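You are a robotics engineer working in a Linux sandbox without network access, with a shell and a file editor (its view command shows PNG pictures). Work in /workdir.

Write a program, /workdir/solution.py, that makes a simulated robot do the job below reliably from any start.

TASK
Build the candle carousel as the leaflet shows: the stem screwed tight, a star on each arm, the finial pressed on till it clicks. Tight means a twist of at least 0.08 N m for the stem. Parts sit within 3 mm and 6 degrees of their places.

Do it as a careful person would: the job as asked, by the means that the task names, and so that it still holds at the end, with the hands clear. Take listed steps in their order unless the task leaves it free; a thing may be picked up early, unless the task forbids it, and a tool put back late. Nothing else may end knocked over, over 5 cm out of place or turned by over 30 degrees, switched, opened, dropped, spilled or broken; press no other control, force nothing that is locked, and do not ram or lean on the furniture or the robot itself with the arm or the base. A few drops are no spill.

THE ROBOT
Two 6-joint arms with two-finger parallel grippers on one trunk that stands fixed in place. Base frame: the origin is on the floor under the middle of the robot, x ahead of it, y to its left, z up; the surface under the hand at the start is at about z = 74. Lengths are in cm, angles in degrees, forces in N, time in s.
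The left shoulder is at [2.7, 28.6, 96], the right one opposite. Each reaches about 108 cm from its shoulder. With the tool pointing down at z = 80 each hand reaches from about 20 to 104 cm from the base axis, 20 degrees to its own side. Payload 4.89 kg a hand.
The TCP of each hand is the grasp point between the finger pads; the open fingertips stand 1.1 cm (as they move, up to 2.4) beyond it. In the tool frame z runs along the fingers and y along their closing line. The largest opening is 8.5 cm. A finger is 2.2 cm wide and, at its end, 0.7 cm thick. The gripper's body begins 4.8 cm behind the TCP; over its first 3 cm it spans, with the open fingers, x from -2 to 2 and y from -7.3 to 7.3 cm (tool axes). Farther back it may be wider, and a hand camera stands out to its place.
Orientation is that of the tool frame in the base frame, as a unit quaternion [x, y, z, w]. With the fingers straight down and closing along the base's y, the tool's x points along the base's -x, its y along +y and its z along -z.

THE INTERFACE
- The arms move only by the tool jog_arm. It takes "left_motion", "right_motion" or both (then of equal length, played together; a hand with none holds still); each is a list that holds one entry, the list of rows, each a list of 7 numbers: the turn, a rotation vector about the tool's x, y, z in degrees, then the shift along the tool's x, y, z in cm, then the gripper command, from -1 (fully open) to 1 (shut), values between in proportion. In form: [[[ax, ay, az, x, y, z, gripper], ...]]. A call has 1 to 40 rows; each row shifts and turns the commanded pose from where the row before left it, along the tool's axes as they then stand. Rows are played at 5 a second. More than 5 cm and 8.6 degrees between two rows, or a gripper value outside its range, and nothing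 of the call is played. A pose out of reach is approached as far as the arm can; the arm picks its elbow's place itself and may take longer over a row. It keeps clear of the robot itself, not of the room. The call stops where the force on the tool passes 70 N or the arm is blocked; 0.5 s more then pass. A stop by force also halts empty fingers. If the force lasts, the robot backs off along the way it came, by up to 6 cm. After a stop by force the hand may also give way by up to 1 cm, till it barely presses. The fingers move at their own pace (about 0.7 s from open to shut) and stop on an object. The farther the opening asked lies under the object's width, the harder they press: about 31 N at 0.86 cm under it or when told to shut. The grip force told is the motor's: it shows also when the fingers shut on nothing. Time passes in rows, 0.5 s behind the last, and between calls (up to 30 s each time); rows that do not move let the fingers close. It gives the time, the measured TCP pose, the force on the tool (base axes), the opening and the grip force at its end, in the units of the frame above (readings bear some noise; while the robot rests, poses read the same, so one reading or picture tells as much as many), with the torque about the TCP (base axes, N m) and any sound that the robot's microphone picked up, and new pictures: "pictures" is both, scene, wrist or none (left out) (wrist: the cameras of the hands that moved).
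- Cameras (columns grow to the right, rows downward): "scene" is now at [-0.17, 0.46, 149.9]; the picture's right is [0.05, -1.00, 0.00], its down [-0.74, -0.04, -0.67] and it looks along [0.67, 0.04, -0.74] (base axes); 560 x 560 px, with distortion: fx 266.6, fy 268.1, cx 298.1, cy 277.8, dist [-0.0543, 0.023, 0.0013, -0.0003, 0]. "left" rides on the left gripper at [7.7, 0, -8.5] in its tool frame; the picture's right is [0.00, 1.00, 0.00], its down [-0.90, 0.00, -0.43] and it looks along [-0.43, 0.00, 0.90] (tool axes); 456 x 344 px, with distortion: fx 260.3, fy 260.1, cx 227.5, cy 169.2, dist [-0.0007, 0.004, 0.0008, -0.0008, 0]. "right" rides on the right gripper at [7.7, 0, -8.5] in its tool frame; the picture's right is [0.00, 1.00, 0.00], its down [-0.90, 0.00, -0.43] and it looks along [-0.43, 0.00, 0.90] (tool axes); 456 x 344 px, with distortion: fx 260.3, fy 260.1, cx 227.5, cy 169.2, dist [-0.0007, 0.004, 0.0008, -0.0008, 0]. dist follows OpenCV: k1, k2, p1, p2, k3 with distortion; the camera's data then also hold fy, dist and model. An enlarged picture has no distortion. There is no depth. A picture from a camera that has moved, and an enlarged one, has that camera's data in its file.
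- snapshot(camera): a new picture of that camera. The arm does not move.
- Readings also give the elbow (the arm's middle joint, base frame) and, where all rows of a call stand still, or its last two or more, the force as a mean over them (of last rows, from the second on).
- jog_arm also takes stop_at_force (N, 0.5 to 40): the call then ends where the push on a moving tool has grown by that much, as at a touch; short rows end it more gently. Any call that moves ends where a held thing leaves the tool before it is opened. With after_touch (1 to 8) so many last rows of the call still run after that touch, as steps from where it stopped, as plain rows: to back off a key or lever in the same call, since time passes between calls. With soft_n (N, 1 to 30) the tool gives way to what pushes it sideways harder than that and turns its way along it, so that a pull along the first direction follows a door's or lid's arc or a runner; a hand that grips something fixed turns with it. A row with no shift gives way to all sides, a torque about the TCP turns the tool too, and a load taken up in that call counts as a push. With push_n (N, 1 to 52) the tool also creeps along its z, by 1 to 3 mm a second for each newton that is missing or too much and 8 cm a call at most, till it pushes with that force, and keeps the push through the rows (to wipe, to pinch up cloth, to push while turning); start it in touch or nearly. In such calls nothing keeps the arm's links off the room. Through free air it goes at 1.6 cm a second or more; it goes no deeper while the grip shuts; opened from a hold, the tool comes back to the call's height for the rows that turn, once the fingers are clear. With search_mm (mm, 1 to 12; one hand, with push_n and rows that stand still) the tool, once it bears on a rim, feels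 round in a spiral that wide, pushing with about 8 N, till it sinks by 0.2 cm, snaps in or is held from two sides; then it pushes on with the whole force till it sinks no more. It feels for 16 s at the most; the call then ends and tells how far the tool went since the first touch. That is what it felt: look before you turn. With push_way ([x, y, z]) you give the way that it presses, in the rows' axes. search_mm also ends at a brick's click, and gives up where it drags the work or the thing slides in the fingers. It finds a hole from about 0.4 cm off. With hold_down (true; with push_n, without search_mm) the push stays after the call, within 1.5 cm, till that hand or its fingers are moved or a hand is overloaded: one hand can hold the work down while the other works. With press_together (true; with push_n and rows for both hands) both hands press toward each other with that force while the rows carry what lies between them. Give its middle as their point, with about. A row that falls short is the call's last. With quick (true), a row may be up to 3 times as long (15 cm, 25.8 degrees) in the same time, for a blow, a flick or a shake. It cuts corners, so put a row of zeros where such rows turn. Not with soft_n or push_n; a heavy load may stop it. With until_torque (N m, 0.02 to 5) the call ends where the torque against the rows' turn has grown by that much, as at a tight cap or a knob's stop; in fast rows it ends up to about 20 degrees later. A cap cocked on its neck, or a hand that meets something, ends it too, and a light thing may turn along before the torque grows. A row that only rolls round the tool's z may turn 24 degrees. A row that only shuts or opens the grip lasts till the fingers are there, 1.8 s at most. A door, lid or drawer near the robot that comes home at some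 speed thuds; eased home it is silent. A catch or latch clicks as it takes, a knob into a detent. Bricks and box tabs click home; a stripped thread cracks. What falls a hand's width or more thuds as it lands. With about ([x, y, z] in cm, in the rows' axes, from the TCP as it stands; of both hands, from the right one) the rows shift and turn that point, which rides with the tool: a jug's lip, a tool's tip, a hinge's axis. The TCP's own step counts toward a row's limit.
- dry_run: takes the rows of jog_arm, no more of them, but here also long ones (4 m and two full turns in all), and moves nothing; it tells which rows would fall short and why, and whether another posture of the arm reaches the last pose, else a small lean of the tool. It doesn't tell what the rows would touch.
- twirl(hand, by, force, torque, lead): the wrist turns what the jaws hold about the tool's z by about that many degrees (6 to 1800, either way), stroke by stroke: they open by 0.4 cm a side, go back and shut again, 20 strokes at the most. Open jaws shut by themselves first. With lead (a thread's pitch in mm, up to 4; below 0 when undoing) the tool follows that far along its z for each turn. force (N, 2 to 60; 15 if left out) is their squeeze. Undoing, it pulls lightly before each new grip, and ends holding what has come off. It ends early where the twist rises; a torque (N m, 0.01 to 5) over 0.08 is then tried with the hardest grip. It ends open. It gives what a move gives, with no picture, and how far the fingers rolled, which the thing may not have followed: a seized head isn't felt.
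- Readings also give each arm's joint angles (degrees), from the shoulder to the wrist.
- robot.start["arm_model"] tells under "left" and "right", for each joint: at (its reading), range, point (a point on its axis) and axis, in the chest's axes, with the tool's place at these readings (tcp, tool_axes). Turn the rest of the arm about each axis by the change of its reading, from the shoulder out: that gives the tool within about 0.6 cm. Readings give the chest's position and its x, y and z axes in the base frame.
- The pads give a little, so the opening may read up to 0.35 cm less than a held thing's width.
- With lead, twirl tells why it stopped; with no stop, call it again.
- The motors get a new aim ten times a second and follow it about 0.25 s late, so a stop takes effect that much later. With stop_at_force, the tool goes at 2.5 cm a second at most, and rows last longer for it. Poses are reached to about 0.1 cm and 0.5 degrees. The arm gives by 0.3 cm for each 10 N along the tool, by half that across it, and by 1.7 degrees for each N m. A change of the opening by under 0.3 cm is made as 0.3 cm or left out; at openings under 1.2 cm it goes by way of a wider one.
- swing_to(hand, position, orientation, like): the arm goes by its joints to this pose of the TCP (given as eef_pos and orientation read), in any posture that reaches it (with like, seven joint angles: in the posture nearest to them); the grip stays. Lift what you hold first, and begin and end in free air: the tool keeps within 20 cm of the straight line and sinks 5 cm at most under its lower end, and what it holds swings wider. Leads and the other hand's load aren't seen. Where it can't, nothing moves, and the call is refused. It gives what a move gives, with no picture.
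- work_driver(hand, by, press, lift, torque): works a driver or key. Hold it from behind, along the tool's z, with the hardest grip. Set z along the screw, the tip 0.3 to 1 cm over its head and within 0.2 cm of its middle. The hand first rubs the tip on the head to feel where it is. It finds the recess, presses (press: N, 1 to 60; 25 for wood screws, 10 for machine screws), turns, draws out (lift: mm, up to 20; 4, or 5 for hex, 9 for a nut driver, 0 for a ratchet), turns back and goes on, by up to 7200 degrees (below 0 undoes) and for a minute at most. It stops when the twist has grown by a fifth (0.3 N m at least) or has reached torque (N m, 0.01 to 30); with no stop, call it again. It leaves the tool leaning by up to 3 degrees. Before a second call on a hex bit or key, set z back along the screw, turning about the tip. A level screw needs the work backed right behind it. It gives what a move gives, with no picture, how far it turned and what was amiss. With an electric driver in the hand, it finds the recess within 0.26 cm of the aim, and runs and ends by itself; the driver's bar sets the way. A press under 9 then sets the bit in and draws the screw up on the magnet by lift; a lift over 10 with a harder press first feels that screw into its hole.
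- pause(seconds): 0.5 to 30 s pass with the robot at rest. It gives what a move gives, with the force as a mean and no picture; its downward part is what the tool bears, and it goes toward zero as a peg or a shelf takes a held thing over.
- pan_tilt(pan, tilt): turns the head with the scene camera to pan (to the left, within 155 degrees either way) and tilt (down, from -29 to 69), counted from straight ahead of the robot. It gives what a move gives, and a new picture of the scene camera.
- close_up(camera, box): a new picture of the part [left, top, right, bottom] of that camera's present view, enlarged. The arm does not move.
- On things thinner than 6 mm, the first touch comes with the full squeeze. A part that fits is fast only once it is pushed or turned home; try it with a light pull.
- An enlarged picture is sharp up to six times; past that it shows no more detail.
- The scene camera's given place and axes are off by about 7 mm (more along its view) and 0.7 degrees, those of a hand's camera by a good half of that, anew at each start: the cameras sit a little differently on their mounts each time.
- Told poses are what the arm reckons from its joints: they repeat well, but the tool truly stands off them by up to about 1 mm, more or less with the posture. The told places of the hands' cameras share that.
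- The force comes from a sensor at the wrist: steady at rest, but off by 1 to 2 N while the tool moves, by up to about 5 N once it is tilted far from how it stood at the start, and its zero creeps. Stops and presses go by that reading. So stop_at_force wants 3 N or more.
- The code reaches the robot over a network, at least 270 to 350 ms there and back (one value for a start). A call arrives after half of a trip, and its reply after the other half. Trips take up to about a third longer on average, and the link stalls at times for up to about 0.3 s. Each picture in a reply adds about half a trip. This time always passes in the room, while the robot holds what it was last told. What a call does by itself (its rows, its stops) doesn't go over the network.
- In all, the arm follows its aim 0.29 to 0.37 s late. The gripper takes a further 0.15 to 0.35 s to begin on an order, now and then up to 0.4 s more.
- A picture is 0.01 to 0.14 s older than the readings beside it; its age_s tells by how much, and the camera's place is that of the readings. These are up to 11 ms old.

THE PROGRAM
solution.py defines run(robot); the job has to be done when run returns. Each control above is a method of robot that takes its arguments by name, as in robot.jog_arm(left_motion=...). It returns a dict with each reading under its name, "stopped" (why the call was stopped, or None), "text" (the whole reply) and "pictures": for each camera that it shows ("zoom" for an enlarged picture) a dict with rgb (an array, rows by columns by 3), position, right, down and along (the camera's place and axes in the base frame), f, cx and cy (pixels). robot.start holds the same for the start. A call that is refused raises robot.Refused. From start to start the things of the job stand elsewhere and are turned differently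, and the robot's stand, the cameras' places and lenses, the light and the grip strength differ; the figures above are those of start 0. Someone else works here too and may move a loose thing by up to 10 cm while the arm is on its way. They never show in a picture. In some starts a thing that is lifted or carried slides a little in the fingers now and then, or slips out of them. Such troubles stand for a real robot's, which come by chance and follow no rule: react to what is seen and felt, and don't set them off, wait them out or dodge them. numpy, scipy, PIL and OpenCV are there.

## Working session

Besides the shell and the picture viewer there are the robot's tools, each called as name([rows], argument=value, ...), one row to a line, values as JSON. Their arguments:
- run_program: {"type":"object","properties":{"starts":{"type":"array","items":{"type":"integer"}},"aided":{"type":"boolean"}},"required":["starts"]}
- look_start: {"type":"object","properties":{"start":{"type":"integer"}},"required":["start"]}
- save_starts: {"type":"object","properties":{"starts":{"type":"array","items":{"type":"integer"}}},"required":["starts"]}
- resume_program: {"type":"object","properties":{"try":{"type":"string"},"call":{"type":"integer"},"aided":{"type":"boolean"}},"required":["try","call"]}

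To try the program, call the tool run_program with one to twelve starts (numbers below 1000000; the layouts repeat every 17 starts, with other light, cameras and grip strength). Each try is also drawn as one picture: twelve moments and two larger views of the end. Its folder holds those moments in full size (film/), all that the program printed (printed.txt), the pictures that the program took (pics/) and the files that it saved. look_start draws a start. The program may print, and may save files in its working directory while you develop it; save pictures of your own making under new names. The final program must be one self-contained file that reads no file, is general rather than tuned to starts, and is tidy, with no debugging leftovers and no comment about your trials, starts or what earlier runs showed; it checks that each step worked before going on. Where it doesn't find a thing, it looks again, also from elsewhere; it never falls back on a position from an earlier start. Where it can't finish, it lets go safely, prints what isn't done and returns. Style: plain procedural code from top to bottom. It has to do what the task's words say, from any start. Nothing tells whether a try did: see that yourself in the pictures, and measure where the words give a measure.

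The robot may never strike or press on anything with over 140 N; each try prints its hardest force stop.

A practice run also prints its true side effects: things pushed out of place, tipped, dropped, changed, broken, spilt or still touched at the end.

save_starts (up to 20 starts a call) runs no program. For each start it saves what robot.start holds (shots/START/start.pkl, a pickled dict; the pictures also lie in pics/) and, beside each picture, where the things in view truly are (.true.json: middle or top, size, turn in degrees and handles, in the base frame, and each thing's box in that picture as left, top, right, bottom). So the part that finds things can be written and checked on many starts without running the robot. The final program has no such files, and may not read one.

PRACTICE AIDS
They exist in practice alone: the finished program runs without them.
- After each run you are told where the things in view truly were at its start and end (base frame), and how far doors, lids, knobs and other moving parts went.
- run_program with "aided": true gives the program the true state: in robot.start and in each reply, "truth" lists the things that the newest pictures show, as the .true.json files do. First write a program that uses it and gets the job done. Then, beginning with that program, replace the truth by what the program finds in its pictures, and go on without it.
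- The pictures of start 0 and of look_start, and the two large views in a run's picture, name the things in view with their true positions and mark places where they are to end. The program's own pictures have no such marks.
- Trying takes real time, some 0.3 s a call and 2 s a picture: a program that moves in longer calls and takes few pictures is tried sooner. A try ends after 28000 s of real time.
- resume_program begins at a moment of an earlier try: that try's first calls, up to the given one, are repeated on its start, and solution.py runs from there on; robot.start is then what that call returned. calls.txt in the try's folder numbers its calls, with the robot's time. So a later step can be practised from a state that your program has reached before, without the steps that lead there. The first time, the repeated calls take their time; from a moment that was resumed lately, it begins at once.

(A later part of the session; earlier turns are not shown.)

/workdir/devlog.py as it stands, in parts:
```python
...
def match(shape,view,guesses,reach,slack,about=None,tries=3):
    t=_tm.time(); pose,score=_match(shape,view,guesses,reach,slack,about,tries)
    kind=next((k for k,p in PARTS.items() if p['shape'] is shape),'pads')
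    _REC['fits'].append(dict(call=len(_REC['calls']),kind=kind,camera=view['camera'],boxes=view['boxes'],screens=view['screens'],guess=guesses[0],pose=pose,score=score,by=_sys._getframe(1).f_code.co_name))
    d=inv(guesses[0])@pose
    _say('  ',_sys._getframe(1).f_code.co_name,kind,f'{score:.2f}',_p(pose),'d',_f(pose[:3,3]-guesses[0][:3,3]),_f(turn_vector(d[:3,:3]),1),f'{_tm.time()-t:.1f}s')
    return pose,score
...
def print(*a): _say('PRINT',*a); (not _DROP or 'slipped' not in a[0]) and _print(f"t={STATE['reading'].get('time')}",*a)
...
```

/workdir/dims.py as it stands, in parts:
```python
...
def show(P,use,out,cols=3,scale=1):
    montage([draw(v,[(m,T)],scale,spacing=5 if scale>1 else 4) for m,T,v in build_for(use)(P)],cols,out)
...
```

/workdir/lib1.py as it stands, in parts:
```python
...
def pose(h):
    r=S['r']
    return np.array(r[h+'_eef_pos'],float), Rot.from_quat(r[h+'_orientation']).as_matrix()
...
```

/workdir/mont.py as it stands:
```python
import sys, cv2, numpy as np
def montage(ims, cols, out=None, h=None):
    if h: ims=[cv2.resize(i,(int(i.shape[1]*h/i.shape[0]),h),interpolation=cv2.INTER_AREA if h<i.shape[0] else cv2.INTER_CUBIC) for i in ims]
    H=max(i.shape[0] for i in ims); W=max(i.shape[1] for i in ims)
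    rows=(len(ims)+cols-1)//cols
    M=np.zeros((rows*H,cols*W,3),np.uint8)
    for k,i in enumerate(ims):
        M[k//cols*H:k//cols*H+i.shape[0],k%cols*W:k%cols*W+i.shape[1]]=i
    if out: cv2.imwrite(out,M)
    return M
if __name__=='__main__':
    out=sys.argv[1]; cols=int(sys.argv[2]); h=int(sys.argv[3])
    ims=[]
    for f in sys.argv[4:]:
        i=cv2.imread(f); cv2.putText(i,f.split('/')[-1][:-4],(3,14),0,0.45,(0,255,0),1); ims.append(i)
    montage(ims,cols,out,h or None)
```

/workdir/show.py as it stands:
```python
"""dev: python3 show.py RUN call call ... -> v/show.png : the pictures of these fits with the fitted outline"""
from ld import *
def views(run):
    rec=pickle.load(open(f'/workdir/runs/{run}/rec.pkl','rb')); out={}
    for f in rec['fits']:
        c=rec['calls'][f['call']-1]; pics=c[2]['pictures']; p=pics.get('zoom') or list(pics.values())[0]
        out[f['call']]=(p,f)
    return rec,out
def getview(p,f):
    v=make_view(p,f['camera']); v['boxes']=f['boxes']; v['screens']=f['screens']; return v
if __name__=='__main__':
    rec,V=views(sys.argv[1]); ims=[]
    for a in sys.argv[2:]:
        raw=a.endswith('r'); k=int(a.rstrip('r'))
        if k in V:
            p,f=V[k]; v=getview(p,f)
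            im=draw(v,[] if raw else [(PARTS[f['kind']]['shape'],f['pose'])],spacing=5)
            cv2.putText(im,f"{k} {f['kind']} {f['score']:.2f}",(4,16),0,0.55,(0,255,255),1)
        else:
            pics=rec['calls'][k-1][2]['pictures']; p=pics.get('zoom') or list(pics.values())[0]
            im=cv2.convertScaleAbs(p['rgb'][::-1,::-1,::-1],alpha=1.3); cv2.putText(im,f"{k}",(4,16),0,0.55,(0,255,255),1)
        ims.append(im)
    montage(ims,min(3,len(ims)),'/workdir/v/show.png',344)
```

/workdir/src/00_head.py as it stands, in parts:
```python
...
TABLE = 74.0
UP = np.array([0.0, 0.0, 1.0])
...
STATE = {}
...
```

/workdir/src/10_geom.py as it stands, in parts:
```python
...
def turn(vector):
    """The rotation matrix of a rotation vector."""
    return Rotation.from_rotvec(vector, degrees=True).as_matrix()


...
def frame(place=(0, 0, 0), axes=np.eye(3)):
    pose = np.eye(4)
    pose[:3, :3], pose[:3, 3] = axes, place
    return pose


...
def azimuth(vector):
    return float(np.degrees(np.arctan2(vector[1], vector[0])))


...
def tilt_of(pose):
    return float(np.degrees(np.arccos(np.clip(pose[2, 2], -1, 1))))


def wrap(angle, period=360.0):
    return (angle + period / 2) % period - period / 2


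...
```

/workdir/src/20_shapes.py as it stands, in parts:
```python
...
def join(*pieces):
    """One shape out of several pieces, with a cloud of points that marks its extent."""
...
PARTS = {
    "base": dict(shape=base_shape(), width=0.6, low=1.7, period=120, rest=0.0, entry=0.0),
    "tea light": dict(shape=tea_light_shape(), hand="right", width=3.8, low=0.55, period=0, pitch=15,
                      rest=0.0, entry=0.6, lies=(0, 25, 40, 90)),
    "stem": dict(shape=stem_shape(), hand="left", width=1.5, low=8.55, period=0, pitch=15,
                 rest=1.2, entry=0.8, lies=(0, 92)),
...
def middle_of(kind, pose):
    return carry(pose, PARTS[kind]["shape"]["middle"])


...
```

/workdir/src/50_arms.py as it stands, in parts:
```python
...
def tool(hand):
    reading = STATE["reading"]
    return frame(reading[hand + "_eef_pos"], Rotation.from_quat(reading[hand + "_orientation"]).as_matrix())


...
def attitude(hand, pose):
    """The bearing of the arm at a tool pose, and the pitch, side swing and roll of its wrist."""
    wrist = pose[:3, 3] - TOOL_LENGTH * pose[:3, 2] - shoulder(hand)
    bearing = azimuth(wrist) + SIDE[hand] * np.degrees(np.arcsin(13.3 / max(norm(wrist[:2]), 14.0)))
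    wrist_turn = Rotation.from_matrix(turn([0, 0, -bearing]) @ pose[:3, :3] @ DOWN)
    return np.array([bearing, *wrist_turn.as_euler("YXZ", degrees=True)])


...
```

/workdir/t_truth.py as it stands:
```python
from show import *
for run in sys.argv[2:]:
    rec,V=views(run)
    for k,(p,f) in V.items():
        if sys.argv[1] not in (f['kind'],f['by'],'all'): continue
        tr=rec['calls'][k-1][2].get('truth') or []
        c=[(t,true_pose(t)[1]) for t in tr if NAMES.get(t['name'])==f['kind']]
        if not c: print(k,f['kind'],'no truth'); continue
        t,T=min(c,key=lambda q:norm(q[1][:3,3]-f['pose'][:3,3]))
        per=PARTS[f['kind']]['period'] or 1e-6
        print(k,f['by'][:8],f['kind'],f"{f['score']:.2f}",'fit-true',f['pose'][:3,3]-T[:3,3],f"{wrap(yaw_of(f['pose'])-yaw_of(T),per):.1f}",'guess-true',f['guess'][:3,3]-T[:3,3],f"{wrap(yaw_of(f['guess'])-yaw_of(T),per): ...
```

```bash
cd /workdir && cat > t_drops.py <<'E'
"""dev: one line per drop: where it ended and how long the recovery took"""
import sys,re,glob
for d in sorted(glob.glob(f'/workdir/runs/{sys.argv[1]}_start*')):
    L=open(d+'/log.txt').read().split('\n'); out=[]
    idx=[i for i,l in enumerate(L) if 'FORCED DROP' in l or 'left the tool' in l]
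    for i in idx:
        m=re.match(r'\[(\d+)\|([\d.]+)\] FORCED DROP (tea light|\w+) \d+ \(\S+ \S+ (\S+)\)',L[i])
        k=m.group(3)[:3] if m else 'NAT'; s=''
        for l in L[i+1:]:
            if 'FORCED DROP' in l: s+='>'; break
            if '] lay_out' in l: s+='L'
            if 'PRINT Setback' in l and 'slipped' not in l: s+='!'
            if 'GAVE UP' in l or 'Not done' in l: s+='X'; break
            q=re.search(r'\] search_place \(.*tilt (\d+)',l)
            if q: s+='t'+q.group(1)
            if re.search(r'is_seated .* True',l): break
        out.append(f"{k}@{L[i][1:].split('|')[0]}{'^' if m and float(m.group(4))>(91 if k=='ste' else 86.5) else ''}:{s}")
    print(d.split('_')[-1],' '.join(out))
E
python3 t_drops.py 018; cat > lg.sh <<'E'
#!/bin/sh
# lg.sh RUN from to : log lines between two call numbers
awk -v a=$2 -v b=$3 -F'[[|]' '$2+0>=a && $2+0<=b' /workdir/runs/$1/log.txt | sed 's/ d (.*s$//; s/stopped in row \([0-9]*\).*/stop \1/; s/|[0-9.]*\] */] /' | cut -c1-${4:-130}
E
chmod +x lg.sh
```

```text
start0 tea@37:t0> tea@58: ste@150:t0 cro@212:t7 sta@280^:t77 sta@338:t79Lt71 fan@417:t0 fin@462:t89
start1 tea@58:t27 tea@102:t51!t9 ste@168:t92 sta@255^:t81Lt91 sta@317^:t91 fan@411:t9 fin@451:t88
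start10 tea@54:t0 tea@89:t21 ste@134:t0 cro@189:t5 sta@236:t91 sta@296^:t71Lt71 fin@419:t1
start12 tea@37:t0> tea@56:t0 ste@137:t84Lt92 cro@212^:t9 sta@285:t91 sta@343:t77 fin@437^:t88
start2 tea@38:t0> tea@59:! cro@208^:t10 sta@259^:t77!> sta@300^:t77!t70!!X
start3 tea@72:t0> tea@91:t16 ste@156:t96Lt95!t94Lt92 cro@255:t10 sta@302:t91 sta@346^:t92 fan@429^:t14!t15!t15!t15!!X fin@557^:t0
start4 tea@47:t30 tea@91:t29 NAT@128: cro@220:t12 sta@267^: sta@316^:t71 NAT@655:> fan@670:t0 NAT@714:t87
start5 tea@58:
start7 tea@37:t14 tea@94:t0 NAT@166: sta@208: fan@592: fin@634:t87
start8 tea@38:t10 tea@77:t37 cro@174^:t9 NAT@212: sta@255^:t71 fan@329:t12 fin@370^:t88
```

```bash
cd /workdir && ./lg.sh 018_start5 50 125 | head -70
```

```text
[52] sight tea light 0.78 (72.53 -10.12 74.03) yaw 0.0 tilt 0.4
[53] home_in miss (-0.075 0.010 -0.046)
[54] set_fingers 0.0 -> 3.79 F(-0.3 -1.5 0.0)
[58] set_fingers 0.0 -> 0.0 F(0.2 -1.1 -0.1)
[58] FORCED DROP tea light 36 (75.72 -0.08 80.30) yaw -159.2 tilt 165.1
[59] set_fingers 4.8 -> 4.84 F(0.1 -1.2 0.0)
[60] PRINT Setback: the tea light slipped out of the fingers.
[64] changed_places (76.4 -0.8) (74.4 -8.0) (78.0 -5.2) (75.2 3.6) (72.8 -3.6)
[66] sight tea light 0.80 (75.69 -0.94 75.47) yaw 6.3 tilt 0.2
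[66] is_seated tea light False d (-0.31 -0.99 0.67) tilt 0.2 dyaw 0.0
[66] choose_grasp tea light att (21 -15 -0 0) lean 15
[69] sight tea light 0.81 (75.68 -0.92 75.48) yaw 6.3 tilt 0.2
[70] home_in miss (-0.050 0.048 0.102)
[71] set_fingers 0.0 -> 3.79 F(0.9 -0.7 0.4)
[74] sight base 0.60 (71.61 -0.42 73.95) yaw 6.3 tilt 0.0
[75] measure_load tea light 0.70 (75.98 0.01 78.90) yaw 6.4 tilt 1.0
[80] home_in miss (-0.049 0.036 0.043)
[81] jog_arm r (75.77 -0.04 77.96) F (-0.2 -0.5 1.6) gap 3.79 stop 10
[82] measure_load tea light 0.74 (76.04 0.11 75.10) yaw 6.3 tilt 0.3
[82] is_seated tea light True d (0.06 0.05 0.25) tilt 0.3 dyaw -0.0
[83] set_fingers 4.8 -> 4.75 F(0.1 -0.8 0.9)
[85] sight tea light 0.80 (76.01 0.11 74.85) yaw 6.3 tilt 0.2
[85] is_seated tea light True d (0.03 0.05 0.01) tilt 0.2 dyaw -0.0
[85] choose_grasp tea light att (4 -15 -1 -4) lean 15
[87] sight tea light 0.78 (72.96 -23.79 73.96) yaw -0.0 tilt 0.1
[87] is_seated tea light False d (3.95 -26.91 -0.88) tilt 0.1 dyaw -126.3
[87] choose_grasp tea light att (5 -15 -1 -4) lean 15
[90] sight tea light 0.80 (72.95 -23.78 74.00) yaw -0.0 tilt 0.2
[90] home_in miss (-0.011 0.025 0.020)
[91] set_fingers 0.0 -> 3.79 F(0.1 -0.5 1.2)
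[94] sight base 0.56 (71.59 -0.44 73.87) yaw 6.4 tilt 0.1
[95] measure_load tea light 0.75 (69.08 3.10 78.94) yaw -8.8 tilt 0.5
[99] home_in miss (-0.017 -0.005 -0.044)
[100] jog_arm r (68.73 3.15 77.91) F (0.4 -0.9 1.5) gap 3.79 stop 10
[101] measure_load tea light 0.75 (69.03 3.09 75.07) yaw -8.9 tilt 0.2
[101] is_seated tea light False d (0.05 -0.01 0.30) tilt 0.2 dyaw -0.3
[104] sight base 0.56 (71.62 -0.43 73.91) yaw 6.3 tilt 0.1
[105] measure_load tea light 0.74 (68.99 3.17 78.87) yaw -8.3 tilt 0.3
[110] home_in miss (-0.046 -0.028 -0.066)
[111] jog_arm r (68.64 3.22 77.92) F (0.7 -0.7 1.2) gap 3.79 stop 9
[112] measure_load tea light 0.76 (68.96 3.16 75.08) yaw -8.9 tilt 0.5
[112] is_seated tea light False d (-0.06 0.04 0.27) tilt 0.5 dyaw -0.1
[115] sight base 0.57 (71.59 -0.43 73.91) yaw 6.3 tilt 0.1
[116] measure_load tea light 0.74 (68.99 3.06 78.91) yaw -8.8 tilt 0.2
[117] home_in miss (0.019 0.009 -0.017)
[118] jog_arm r (68.85 3.17 77.92) F (0.9 0.0 1.2) gap 3.79 stop 10
[119] measure_load tea light 0.70 (69.15 3.11 75.08) yaw -8.3 tilt 0.1
[119] is_seated tea light False d (0.17 -0.00 0.27) tilt 0.1 dyaw 0.4
[122] sight base 0.57 (71.60 -0.42 73.92) yaw 6.2 tilt 0.1
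[123] measure_load tea light 0.73 (68.95 3.19 78.93) yaw -8.9 tilt 0.6
[124] home_in miss (0.002 0.023 -0.022)
[125] jog_arm r (68.71 3.09 77.92) F (0.0 -0.1 2.1) gap 3.79 stop 8
```

```bash
cd /workdir && cat > t_seat.py <<'E'
import re,glob,sys,numpy as np
D={}
for f in sum([glob.glob(f'/workdir/runs/{r}_start*/log.txt') for r in sys.argv[1:]],[]):
    L=open(f).read().split('\n')
    for a,l in zip(L,L[1:]):
        m=re.search(r'is_seated (tea light|\w+) (True|False) d \((\S+) (\S+) (\S+)\) tilt (\S+)',l)
        if not m: continue
        x,y,z,t=map(float,m.groups()[2:]); 
        if np.hypot(x,y)>0.8: continue
        D.setdefault((m.group(1),'held' if 'measure_load' in a else 'free'),[]).append((np.hypot(x,y),z,t,m.group(2)=='True',f.split('/')[-2]+l.split('|')[0]))
for k,v in sorted(D.items()):
    A=np.array([q[:3] for q in v if q[3]])
    print(k,len(A),'xy',np.percentile(A[:,0],[50,95,100]).round(2),'z',np.percentile(A[:,1],[0,5,50,95,100]).round(2),'tilt',np.percentile(A[:,2],[50,95,100]).round(1))
    print('    no:',[(round(float(q[0]),2),q[1],q[2],q[4][:14]) for q in v if not q[3]][:7], sum(not q[3] for q in v))
E
python3 t_seat.py 016 017 018
```

```text
('crown', 'free') 25 xy [0.04 0.07 0.08] z [-0.08 -0.08 -0.01  0.06  0.07] tilt [0.2 2.7 3.5]
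    no: [] 0
('crown', 'held') 14 xy [0.05 0.08 0.08] z [-0.1  -0.09 -0.04  0.01  0.02] tilt [0.3 0.8 0.9]
    no: [] 0
('fan', 'free') 9 xy [0.03 0.07 0.07] z [-0.06 -0.04  0.01  0.06  0.07] tilt [0.2 1.  1.4]
    no: [] 0
('fan', 'held') 9 xy [0.04 0.06 0.06] z [-0.06 -0.04  0.02  0.05  0.06] tilt [0.2 0.8 1.2]
    no: [] 0
('finial', 'free') 10 xy [0.06 0.14 0.14] z [0.1  0.11 0.16 0.19 0.19] tilt [0.5 0.7 0.7]
    no: [] 0
('finial', 'held') 10 xy [0.1  0.16 0.16] z [-0.14 -0.1   0.05  0.08  0.08] tilt [0.5 0.7 0.8]
    no: [(0.04, 0.64, 0.3, '016_start11[28'), (0.13, 0.61, 0.1, '016_start11[29'), (0.08, 0.64, 0.2, '016_start9[263'), (0.09, 0.61, 0.6, '016_start9[275'), (0.09, 0.38, 0.2, '018_start4[745'), (0.06, 0.64, 0.1, '018_start0[493'), (0.04, 0.77, 5.5, '018_start12[46')] 8
('star', 'free') 36 xy [0.06 0.19 0.26] z [-0.22 -0.17 -0.    0.17  0.25] tilt [3.6 4.2 4.5]
    no: [] 0
('star', 'held') 30 xy [0.06 0.14 0.16] z [-0.34 -0.34 -0.16  0.01  0.13] tilt [0.3 1.9 2.9]
    no: [(0.04, 0.97, 0.2, '018_start0[311'), (0.07, 0.84, 0.6, '018_start10[26'), (0.06, 0.99, 0.5, '018_start10[33')] 3
('stem', 'free') 28 xy [0.04 0.07 0.1 ] z [-0.07 -0.07  0.02  0.07  0.13] tilt [0.1 0.3 0.4]
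    no: [] 0
('stem', 'held') 14 xy [0.07 0.09 0.09] z [-0.13 -0.13 -0.08  0.05  0.05] tilt [0.5 0.8 1.1]
    no: [] 0
('tea light', 'free') 49 xy [0.04 0.1  0.11] z [0.01 0.04 0.07 0.1  0.1 ] tilt [0.1 0.4 0.5]
    no: [(0.72, 0.55, 16.7, '018_start4[136')] 1
('tea light', 'held') 49 xy [0.04 0.12 0.16] z [0.07 0.1  0.15 0.24 0.25] tilt [0.3 0.6 0.9]
    no: [(0.1, 0.29, 0.7, '018_start2[107'), (0.07, 0.41, 0.4, '018_start2[114'), (0.16, 0.59, 0.5, '018_start2[125'), (0.28, 0.65, 0.1, '018_start4[121'), (0.05, 0.3, 0.2, '018_start5[101'), (0.07, 0.27, 0.5, '018_start5[112'), (0.17, 0.27, 0.1, '018_start5[119')] 46
```

```bash
cd /workdir && python3 t_truth.py "tea light" 018_start5 | sed -n '1,22p' | cut -c1-110; python3 - <<'E'
import pickle
rec=pickle.load(open('/workdir/runs/018_start5/rec.pkl','rb'))
for k in (81,82,100,101): 
    c=rec['calls'][k-1]; print(k,c[0],[t['foot_top_z'] for t in c[2].get('truth') or [] if 'tea' in t['name']],c[2].get('right_eef_pos'))
E
```

```text
30 sight tea light 0.77 fit-true [-0.06 -0.01 -0.03] -0.0 guess-true [-0.2 -0.2  0. ] 0.0 [3.8, 3.8, 1.5] {'ti
39 search_p tea light 0.37 fit-true [30.27  9.4   2.05] -0.0 guess-true [29.8 11.   0. ] 0.0 [3.8, 3.8, 1.5] {
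41 search_p tea light 0.28 fit-true [30.49 10.07  1.11] -0.0 guess-true [30.27  9.4   2.05] -0.0 [3.8, 3.8, 1.
43 search_p tea light 0.27 fit-true [31.33  9.6   0.47] 0.0 guess-true [31.01 10.12  0.93] 0.0 [3.8, 3.8, 1.5]
45 search_p tea light 0.73 fit-true [-0.06  0.03 -0.03] 0.0 guess-true [-0.06 -0.01  0.  ] 0.0 [3.8, 3.8, 1.5]
47 search_p tea light 0.79 fit-true [-0.06  0.01 -0.01] 0.0 guess-true [-0.06  0.03 -0.03] 0.0 [3.8, 3.8, 1.5]
49 search_p tea light 0.77 fit-true [-0.08  0.05 -0.02] -0.0 guess-true [-0.06  0.01 -0.01] 0.0 [3.8, 3.8, 1.5
52 sight tea light 0.78 fit-true [-0.07  0.08  0.03] 0.0 guess-true [-0.1   0.02  0.03] -0.0 [3.8, 3.8, 1.5] {
66 sight tea light 0.80 fit-true [-0.01 -0.04 -0.03] 0.0 guess-true [ 0.3   0.94 -0.7 ] -0.0 [3.8, 3.8, 1.5] {
69 sight tea light 0.81 fit-true [-0.02 -0.02 -0.02] 0.0 guess-true [-0.01 -0.04 -0.03] 0.0 [3.8, 3.8, 1.5] {'
75 measure_ tea light 0.70 fit-true [-0.02  0.01  0.1 ] 0.0 guess-true [-0.04  0.08  0.11] -0.0 [3.8, 3.8, 1.5
82 measure_ tea light 0.74 fit-true [-0.06  0.01 -0.  ] 0.0 guess-true [-0.07  0.01  0.  ] 0.0 [3.8, 3.8, 1.5]
85 sight tea light 0.80 fit-true [-0.09  0.01 -0.05] -0.0 guess-true [-0.12 -0.04 -0.05] -0.0 [3.8, 3.8, 1.5] 
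87 sight tea light 0.78 fit-true [-0.04  0.01 -0.04] 0.0 guess-true [-0.2 -0.2  0. ] -0.0 [3.8, 3.8, 1.5] {'ti
90 sight tea light 0.80 fit-true [-0.05  0.02  0.  ] 0.0 guess-true [-0.04  0.01 -0.04] 0.0 [3.8, 3.8, 1.5] {'
95 measure_ tea light 0.75 fit-true [-0.02  0.   -0.06] 0.0 guess-true [-0.02  0.02 -0.16] 0.0 [3.8, 3.8, 1.5]
101 measure_ tea light 0.75 fit-true [ 0.03 -0.01 -0.03] -0.0 guess-true [ 0.01 -0.   -0.02] -0.0 [3.8, 3.8, 1
105 measure_ tea light 0.74 fit-true [-0.01 -0.03 -0.03] -0.0 guess-true [ 0.01 -0.03 -0.04] 0.0 [3.8, 3.8, 1.
112 measure_ tea light 0.76 fit-true [-0.04 -0.04 -0.02] -0.0 guess-true [-0.07 -0.03 -0.01] -0.0 [3.8, 3.8, 1
116 measure_ tea light 0.74 fit-true [-0.01 -0.04  0.01] -0.0 guess-true [ 0.02 -0.05 -0.01] -0.0 [3.8, 3.8, 1
119 measure_ tea light 0.70 fit-true [ 0.05  0.01 -0.02] -0.0 guess-true [ 0.02  0.02 -0.01] -0.0 [3.8, 3.8, 1
123 measure_ tea light 0.73 fit-true [-0.05 -0.01  0.03] 0.0 guess-true [-0.02 -0.01  0.02] 0.0 [3.8, 3.8, 1.5
81 jog_arm [[75.1, 76.6], [74.0, 75.5], [74.0, 75.5]] [75.77, -0.04, 77.96]
82 close_up [[75.1, 76.6], [74.0, 75.5], [74.0, 75.5]] None
100 jog_arm [[74.9, 76.4], [75.1, 76.6], [74.0, 75.5]] [68.73, 3.15, 77.91]
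101 close_up [[74.9, 76.4], [75.1, 76.6], [74.0, 75.5]] None
```

```bash
cd /workdir && ./lg.sh 018_start2 259 353 | grep -v "set_fingers\|home_in"
```

```text
[259] FORCED DROP star 135 (71.19 4.70 96.13) yaw 76.7 tilt 166.0
[261] PRINT Setback: the star slipped out of the fingers.
[265] changed_places (62.4 7.2) (97.6 -34.8) (102.8 -36.0) (91.6 4.4) (102.8 15.6)
[267] sight star 0.15 (72.45 4.38 85.94) yaw -3.7 tilt 4.5
[269] search_place star 0.54 (61.60 6.86 74.55) yaw 94.2 tilt 77.9
[271] search_place star 0.60 (61.61 6.89 74.51) yaw 94.2 tilt 78.1
[273] search_place star 0.60 (61.59 6.81 74.56) yaw 93.3 tilt 77.8
[273] search_place star 0.60 (61.61 6.89 74.51) yaw 94.1 tilt 78.1
[273] search_place star 0.60 (61.59 6.81 74.56) yaw 93.3 tilt 77.8
[273] search_place (61.61 6.88 74.53) yaw 93.4 tilt 77.8
[273] is_seated star False d (-11.57 1.88 -11.41) tilt 77.8 dyaw 20.7
[273] choose_grasp star none
[273] any_grip star att (33 0 0 -56) w 3.4 at (2.37 0.62 -1.82)
[273] choose_grasp star att (1 21 9 -23) lean 55
[276] sight star 0.53 (61.61 6.82 74.50) yaw 93.1 tilt 77.9
[280] PRINT Setback: the star was not where the fingers came down.
[284] changed_places (62.4 6.8)
[286] search_place star 0.33 (62.26 6.46 74.39) yaw 121.0 tilt 77.1
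[286] search_place None
[288] search_place star 0.34 (62.62 6.61 73.98) yaw 102.7 tilt 76.3
[288] search_place None
[288] choose_grasp star att (-2 -15 1 2) lean 15
[290] sight star 0.53 (95.54 -31.28 80.27) yaw -169.7 tilt 0.0
[290] is_seated star False d (22.35 -36.27 -5.67) tilt 0.0 dyaw 117.6
[290] choose_grasp star att (-3 -15 3 12) lean 15
[293] sight star 0.58 (95.51 -31.25 80.25) yaw -169.7 tilt 0.1
[300] FORCED DROP star 72 (78.59 -8.26 95.62) yaw 116.4 tilt 174.9
[302] PRINT Setback: the star slipped out of the fingers.
[306] changed_places (62.4 6.8) (74.0 -15.6) (70.4 -12.8) (100.8 5.2)
[308] search_place star 0.33 (62.25 6.46 74.40) yaw 120.8 tilt 77.4
[308] search_place None
[310] search_place star 0.53 (71.96 -14.14 74.52) yaw 22.7 tilt 77.7
[312] search_place star 0.64 (71.75 -14.17 74.65) yaw 23.4 tilt 78.0
[314] search_place star 0.55 (71.94 -14.12 74.53) yaw 23.3 tilt 77.8
[314] search_place star 0.64 (71.75 -14.17 74.65) yaw 23.4 tilt 78.0
[314] search_place star 0.55 (71.94 -14.12 74.53) yaw 23.3 tilt 77.8
[314] search_place (71.91 -14.15 74.56) yaw 23.4 tilt 77.6
[314] is_seated star False d (-1.27 -19.14 -11.38) tilt 77.6 dyaw -49.3
[314] choose_grasp star none
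[314] any_grip star att (4 23 20 -39) w 3.4 at (2.59 -0.70 -2.41)
[314] choose_grasp star att (14 -14 -18 -51) lean -55
[317] sight star 0.52 (71.91 -14.11 74.54) yaw 23.1 tilt 77.6
[320] PRINT Setback: the star was not where the fingers came down.
[324] changed_places (73.2 -16.8) (62.4 6.4) (97.6 -35.2) (69.6 -14.0) (101.6 -19.2)
[326] search_place star 0.66 (71.01 -15.52 74.56) yaw -28.9 tilt 71.1
[328] search_place star 0.55 (71.01 -15.50 74.59) yaw -27.4 tilt 70.9
[330] search_place star 0.60 (71.03 -15.49 74.53) yaw -29.4 tilt 71.3
[330] search_place star 0.55 (71.01 -15.50 74.59) yaw -27.4 tilt 70.9
[330] search_place star 0.60 (71.03 -15.49 74.53) yaw -29.4 tilt 71.3
[330] search_place (71.02 -15.50 74.58) yaw -27.8 tilt 70.9
[330] is_seated star False d (-2.17 -20.50 -11.36) tilt 70.9 dyaw -100.5
[330] choose_grasp star att (13 -4 -4 -41) lean -65
[330] choose_grasp star att (13 -4 -4 -41) lean -65
[333] sight star 0.67 (70.98 -15.48 74.62) yaw -27.7 tilt 70.9
[337] sight crown 0.56 (71.29 -1.15 85.55) yaw 71.4 tilt 0.2
[339] jog_arm r (70.67 2.89 95.29) F (-0.5 -1.9 0.5) gap 1.25  ['right hand out of reach, approached as far as the arm can: row 38
[340] jog_arm r (70.67 2.89 95.29) F (-0.4 -1.9 0.5) gap 1.25  ['right hand out of reach, approached as far as the arm can: row 7 
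[340] PRINT Setback: the right hand did not get where it was sent.
[343] sight crown 0.57 (71.30 -1.18 85.55) yaw 71.3 tilt 0.2
[345] jog_arm r (70.68 2.87 95.35) F (0.3 -2.2 0.2) gap 1.25  ['right hand out of reach, approached as far as the arm can: row 38 
[346] jog_arm r (70.68 2.87 95.35) F (0.6 -2.3 0.1) gap 1.25  ['right hand out of reach, approached as far as the arm can: row 8 (
[346] PRINT Setback: the right hand did not get where it was sent.
[346] PRINT Not done: the stars, the fan, the finial
[350] jog_arm r (69.58 -14.76 76.88) F (0.0 -0.8 1.1) gap 1.25 stop 12
```

```bash
cd /workdir && ./lg.sh 018_start2 276 280; ./lg.sh 018_start2 317 320; python3 show.py 018_start2 276 286 288 317 326 333; python3 - <<'E'
from ld import *
rec=pickle.load(open('/workdir/runs/018_start2/rec.pkl','rb'))
for k in (335,338,339,340): 
    c=rec['calls'][k-1][2]; STATE['reading']=c
    print(k,c['right_joint angles'],attitude('right',tool('right')),c['text'][-420:] if k==339 else '')
print([ (j['range']) for j in rec['start']['arm_model']['right']['joints']] if 'joints' in rec['start']['arm_model']['right'] else rec['start']['arm_model']['right'])
E
```

```text
[276] sight star 0.53 (61.61 6.82 74.50) yaw 93.1 tilt 77.9
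[277] home_in miss (-0.048 -0.004 -0.060)
[278] set_fingers 0.0 -> 0.19 F(-0.1 -0.1 1.0)
[279] set_fingers 4.9 -> 4.97 F(-0.1 -0.1 1.0)
[280] PRINT Setback: the star was not where the fingers came down.
[317] sight star 0.52 (71.91 -14.11 74.54) yaw 23.1 tilt 77.6
[317] home_in miss (0.012 0.023 0.031)
[318] set_fingers 0.0 -> 0.19 F(0.2 -0.4 2.3)
[319] set_fingers 4.9 -> 4.97 F(0.1 -0.5 0.7)
[320] PRINT Setback: the star was not where the fingers came down.
335 [13.4, 40.2, 0.0, 92.5, 137.5, 94.1, 40.6] [ 13.54  -4.63  -4.05 -40.72] 
338 [29.4, 38.4, 0.0, 69.4, 112.5, 108.5, -15.8] [ 29.48  -4.77 -18.55  15.74] 
339 [35.8, 53.2, 0.0, 44.7, 86.1, 127.8, -33.5] [ 35.88  11.86 -37.78  33.48] les: [35.8, 53.2, 0.0, 44.7, 86.1, 127.8, -33.5]
right_elbow: [33.19, -21.49, 121.5]
right hand out of reach, approached as far as the arm can: row 38 (row 38: the arm would meet the other arm; short by 0.5 cm and 2.0 degrees)
right joints allow a turn about the tool's z of: [210.0, -140.0]
chest position: [0.02, 0.02, 95.98]
chest axes: [[1.0, 0.0, 0.0], [0.0, 1.0, 0.0], [0.0, 0.0, 1.0]]
head pan, tilt: [-4.8, 40.3]
340 [35.8, 53.2, 0.0, 44.7, 86.1, 127.8, -33.5] [ 35.88  11.86 -37.78  33.48] 
{'at': [-6.21, 12.38, 0.0, 94.33, 106.69, 90.01, -6.19], 'range': [[-170.0, 170.0], [-95.0, 112.0], [0.0, 0.0], [2.0, 164.0], [-66.0, 273.0], [-170.0, 170.0], [-175.0, 175.0]], 'point': [[6.0, -42.0, 0.0], [7.49, -28.28, 0.0], [7.49, -28.28, 0.0], [15.13, -42.29, 41.51], [52.46, -46.35, 30.24], [53.83, -33.72, 30.24], [63.77, -34.81, 20.24]], 'axis': [[0.0, 0.0, 1.0], [0.1082, 0.9941, 0.0], [0.0, 0.0, 0.0], [0.1082, 0.9941, 0.0], [-0.1082, -0.9941, 0.0], [-0.9941, 0.1082, 0.0003], [-0.0003, -0.0001, -1.0]], 'slides': [False, False, False, False, False, False, False], 'tcp': [63.76, -34.81, 6.03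], 'tool_axes': [[-1.0, 0.0003, 0.0003], [0.0003, 1.0, -0.0001], [-0.0003, -0.0001, -1.0]]}
```

View /workdir/v/show.png

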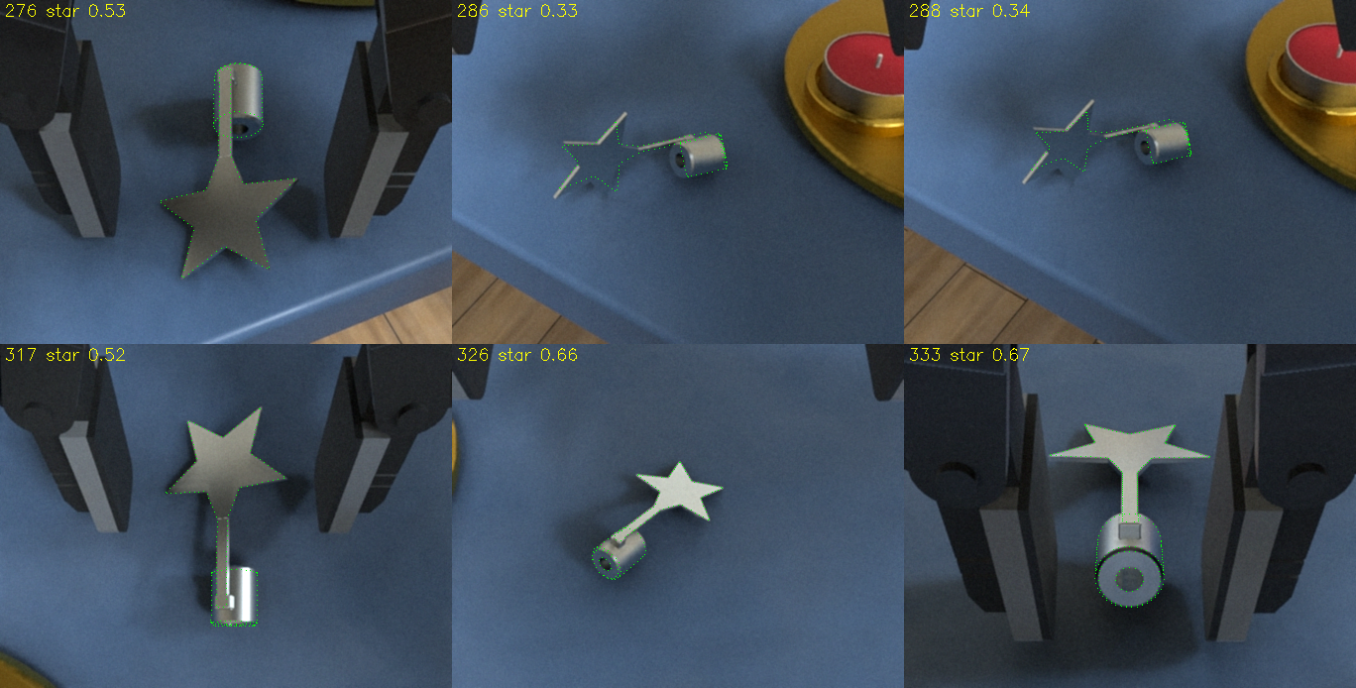

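```bash
cd /workdir && cat > t_roll.py <<'E'
from show import *
def roll(p): return wrap(azimuth(-p[2,:3])-180),tilt_of(p)
for run,ks in (('018_start2',(273,286,308,314)),):
    rec,V=views(run)
    for k in ks:
        p,f=V[k]; v=getview(p,f); sh=PARTS['star']['shape']; print(k,'was',roll(f['pose']),f['score'])
        if k in(286,308):
            mid=middle_of('star',f['pose']); G=[]
            for r in range(-150,151,25):
              for yaw in range(0,360,8):
                A=turn([0,0,yaw])@turn([0,-78,0])@turn([0,0,r]); G.append(frame([*(mid-A@sh['middle'])[:2],TABLE-(sh['points']@A[2]).min()],A))
            t=time.time(); pose,s=match(sh,v,G,3,[2,2,2,6,6,5],tries=12); print(roll(pose),s,pose[:3,3],time.time()-t)
E
python3 t_roll.py; ./lg.sh 018_start4 267 300 | grep -v "set_fingers\|home_in"; echo; ./lg.sh 018_start7 208 250 | grep -v "set_fingers\|home_in"
```

```text
273 was (23.172182161028445, 77.81630222821256) 0.6003671731094886
286 was (1.080317579394432, 77.05786672028091) 0.33153793477548377
(1.3130546826134832, 77.70051537447114) 0.3307525269973567 [62.3   6.48 74.35] 1.4647769927978516
308 was (1.165285413543529, 77.41015846741784) 0.3288172553169367
(1.5094852456579702, 77.90320649357724) 0.32873838571515984 [62.26  6.46 74.39] 1.3845725059509277
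314 was (-22.495270532065234, 77.77731674686288) 0.5459466403600299
[267] FORCED DROP star 85 (74.02 -4.12 99.10) yaw 112.4 tilt 170.2
[269] PRINT Setback: the star slipped out of the fingers.
[273] changed_places (67.6 -4.8)
[275] search_place star 0.49 (67.31 -4.77 75.50) yaw -50.5 tilt 84.9
[277] search_place star 0.42 (67.11 -4.71 75.56) yaw -45.8 tilt 81.1
[279] search_place star 0.35 (66.94 -5.12 75.73) yaw -17.9 tilt 88.2
[279] search_place star 0.40 (67.05 -4.69 75.60) yaw -35.4 tilt 81.4
[279] search_place star 0.37 (67.01 -5.03 75.72) yaw 14.4 tilt 88.2
[279] search_place None
[281] search_place star 0.61 (72.75 -4.78 75.15) yaw 41.7 tilt 66.3
[283] search_place star 0.62 (72.81 -4.92 75.18) yaw 40.4 tilt 66.5
[285] search_place star 0.18 (72.68 -4.49 75.59) yaw 38.1 tilt 66.7
[285] search_place star 0.61 (72.72 -4.93 75.21) yaw 40.9 tilt 66.5
[285] search_place star 0.19 (72.65 -4.48 75.60) yaw 39.0 tilt 67.1
[285] search_place None
[285] choose_grasp star att (-0 -15 -0 -2) lean 15
[287] sight star 0.60 (95.10 -29.27 80.27) yaw 176.8 tilt 0.1
[287] is_seated star False d (22.92 -33.66 -5.59) tilt 0.1 dyaw 94.3
[287] choose_grasp star att (-1 -15 2 7) lean 15
[290] sight star 0.63 (95.13 -29.25 80.30) yaw 176.7 tilt 0.1
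[297] sight crown 0.59 (71.31 -1.92 85.55) yaw 83.0 tilt 0.0
[298] measure_load star 0.60 (69.15 4.29 92.52) yaw 81.8 tilt 0.2
[298] measure_load star 0.60 (69.15 4.31 92.54) yaw 81.8 tilt 0.2

[208] FORCED DROP star 16 (87.67 -27.28 85.55) yaw 160.5 tilt 174.2
[210] PRINT Setback: the star slipped out of the fingers.
[214] changed_places (93.2 -25.2) (101.2 -21.6) (97.2 40.4) (102.8 54.4) (98.8 28.8)
[216] search_place star 0.36 (94.56 -25.46 74.26) yaw 141.6 tilt 93.8
[218] search_place star 0.14 (94.12 -26.04 75.34) yaw 139.7 tilt 94.1
[220] search_place star 0.12 (95.49 -26.37 75.58) yaw 138.8 tilt 95.0
[220] search_place star 0.20 (95.53 -26.03 74.97) yaw 140.8 tilt 95.4
[220] search_place star 0.12 (95.97 -26.14 74.99) yaw 144.4 tilt 95.4
[220] search_place None
[222] search_place star 0.31 (101.35 -23.30 71.07) yaw 8.4 tilt 89.5
[222] search_place None
[224] search_place star 0.22 (93.31 39.96 72.95) yaw 28.7 tilt 67.8
[224] search_place None
[226] search_place star 0.55 (95.36 26.35 73.69) yaw 23.6 tilt 61.0
[227] jog_arm r (87.31 20.80 84.08) F (-2.2 -3.3 0.4) gap 8.53  ['the right forearm leant on something, up to 48 N', 'hardest pres
[228] jog_arm r (85.12 -27.49 82.79) F (-0.6 -1.5 -0.7) gap 8.53  ['the right forearm leant on something, up to 53 N', 'hardest pr
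[228] choose_grasp star att (0 -15 1 2) lean 15
[229] jog_arm r (93.65 -28.35 88.62) F (-0.8 -2.6 -0.5) gap 2.73  ['hardest press of base, trunk or arm so far: 53 N']
[230] sight star 0.61 (94.17 -28.41 80.23) yaw -179.1 tilt 0.1
[230] is_seated star False d (17.63 -30.21 -5.79) tilt 0.1 dyaw 145.1
[230] choose_grasp star att (-0 -10 2 11) lean 10
[231] jog_arm r (93.96 -28.47 85.27) F (-0.9 -1.8 0.0) gap 2.73  ['hardest press of base, trunk or arm so far: 53 N']
[232] jog_arm r (93.97 -28.47 82.91) F (-1.1 -1.8 0.2) gap 2.73  ['hardest press of base, trunk or arm so far: 53 N']
[233] sight star 0.64 (94.19 -28.38 80.25) yaw -178.9 tilt 0.1
[234] jog_arm r (93.97 -28.46 82.92) F (-0.7 -1.8 0.1) gap 1.2  ['hardest press of base, trunk or arm so far: 53 N']
[235] jog_arm r (93.97 -28.47 85.53) F (-0.7 -2.1 -1.0) gap 1.2  ['hardest press of base, trunk or arm so far: 53 N']
[236] jog_arm r (91.01 -28.46 85.53) F (-0.5 -1.4 -0.5) gap 1.2  ['hardest press of base, trunk or arm so far: 53 N']
[237] jog_arm r (83.15 -13.27 85.59) F (-0.4 -1.4 -0.8) gap 1.2  ['hardest press of base, trunk or arm so far: 53 N']
[238] jog_arm r (77.59 -2.31 96.23) F (-0.8 -1.2 -0.7) gap 1.2  ['hardest press of base, trunk or arm so far: 53 N']
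[239] jog_arm r (74.31 3.98 95.45) F (0.1 -0.9 -0.6) gap 1.2  ['hardest press of base, trunk or arm so far: 53 N']
[240] sight crown 0.72 (71.26 -1.97 85.59) yaw 35.4 tilt 0.4
[241] measure_load star 0.57 (74.16 3.84 92.82) yaw 35.3 tilt 0.6
[241] measure_load star 0.57 (74.14 3.81 92.78) yaw 35.3 tilt 0.4
[242] jog_arm r (76.69 1.84 94.24) F (-0.1 -0.7 -0.7) gap 1.2  ['hardest press of base, trunk or arm so far: 53 N']
[243] jog_arm r (76.67 1.94 90.71) F (-0.2 -0.7 -0.6) gap 1.2  ['hardest press of base, trunk or arm so far: 53 N']
[244] jog_arm r (76.55 1.95 90.67) F (0.2 -0.5 -0.8) gap 1.2  ['hardest press of base, trunk or arm so far: 53 N']
[245] jog_arm r (76.67 1.95 90.64) F (-0.5 -0.3 -0.8) gap 1.2  ['hardest press of base, trunk or arm so far: 53 N']
[246] jog_arm r (76.65 1.85 90.69) F (-0.1 -0.9 -1.5) gap 1.2  ['hardest press of base, trunk or arm so far: 53 N']
[247] jog_arm r (76.65 1.94 90.65) F (-0.3 -0.8 -0.6) gap 1.2  ['hardest press of base, trunk or arm so far: 53 N']
[248] jog_arm r (76.62 1.93 88.35) F (0.1 -1.1 0.8) gap 1.2 stop 19
[249] measure_load star 0.58 (76.49 1.78 85.71) yaw 35.1 tilt 0.2
[249] measure_load star 0.58 (76.47 1.76 85.68) yaw 35.2 tilt 0.2
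[249] is_seated star True d (-0.02 0.02 -0.34) tilt 0.2 dyaw -0.3
[250] jog_arm r (76.62 1.93 88.35) F (0.3 -0.9 0.0) gap 2.21  ['hardest press of base, trunk or arm so far: 53 N']
```

```bash
cd /workdir && python3 show.py 018_start4 275 281 285 && cp v/show.png v/a.png && python3 show.py 018_start7 216 218 226 && cp v/show.png v/b.png && python3 show.py 018_start3 $(grep "search_place fan\|sight fan" runs/018_start3/log.txt | sed -n '4p;6p;9p' | sed 's/\[\([0-9]*\).*/\1/') && python3 -c "
import cv2,numpy as np
cv2.imwrite('v/show.png',np.vstack([cv2.imread('v/'+f+'.png') for f in ('a','b','show')]))"; ./lg.sh 018_start3 429 470 | grep -v "home_in"
```

```text
[429] set_fingers 0.0 -> 0.0 F(0.9 0.7 1.0)
[429] FORCED DROP fan 36 (70.93 -1.82 95.52) yaw 160.0 tilt 164.8
[430] set_fingers 2.5 -> 2.48 F(0.7 0.7 0.9)
[431] PRINT Setback: the fan slipped out of the fingers.
[435] changed_places (78.0 6.0) (74.0 8.4) (79.2 1.6) (79.2 10.4) (74.0 3.6)
[437] sight fan 0.17 (69.72 -1.24 87.43) yaw 96.6 tilt 2.4
[439] search_place fan 0.41 (77.67 5.12 74.57) yaw 2.8 tilt 12.0
[441] search_place fan 0.61 (76.26 5.52 75.19) yaw -1.0 tilt 14.9
[443] search_place fan 0.62 (76.21 5.48 75.26) yaw -1.1 tilt 14.9
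[443] search_place fan 0.61 (76.26 5.52 75.19) yaw -1.0 tilt 14.9
[443] search_place fan 0.62 (76.21 5.48 75.26) yaw -1.1 tilt 14.9
[443] search_place (76.30 5.45 75.14) yaw -1.0 tilt 14.9
[443] is_seated fan False d (5.03 7.42 -12.28) tilt 14.9 dyaw -86.1
[443] choose_grasp fan att (-9 13 -26 -130) lean 15
[446] sight fan 0.64 (76.23 5.45 75.22) yaw -0.9 tilt 15.0
[448] set_fingers 0.0 -> 0.0 F(1.0 1.9 1.9)
[449] set_fingers 3.1 -> 3.09 F(0.7 1.9 2.2)
[450] PRINT Setback: the fan was not where the fingers came down.
[454] changed_places (78.0 6.0) (74.0 8.4) (79.2 1.6) (79.2 10.4) (74.0 3.6)
[456] search_place fan 0.35 (79.76 4.53 73.60) yaw 10.1 tilt 9.4
[456] search_place None
[458] search_place fan 0.34 (78.62 4.66 73.62) yaw 15.4 tilt 8.2
[458] search_place None
[460] search_place fan 0.61 (76.16 5.41 75.21) yaw -0.9 tilt 14.9
[462] search_place fan 0.56 (76.23 5.38 75.20) yaw -1.2 tilt 15.0
[464] search_place fan 0.61 (76.19 5.42 75.24) yaw -1.1 tilt 15.0
[464] search_place fan 0.56 (76.23 5.38 75.20) yaw -1.2 tilt 15.0
[464] search_place fan 0.61 (76.19 5.42 75.24) yaw -1.1 tilt 15.0
[464] search_place (76.20 5.41 75.22) yaw -1.1 tilt 15.0
[464] is_seated fan False d (4.93 7.39 -12.20) tilt 15.0 dyaw -86.2
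[464] choose_grasp fan att (-8 2 -29 -82) lean 15
[467] sight fan 0.65 (76.19 5.38 75.20) yaw -1.1 tilt 15.1
[468] set_fingers 0.0 -> 0.0 F(0.7 1.4 2.2)
[469] set_fingers 3.1 -> 3.09 F(1.5 1.3 2.1)
[470] PRINT Setback: the fan was not where the fingers came down.
```

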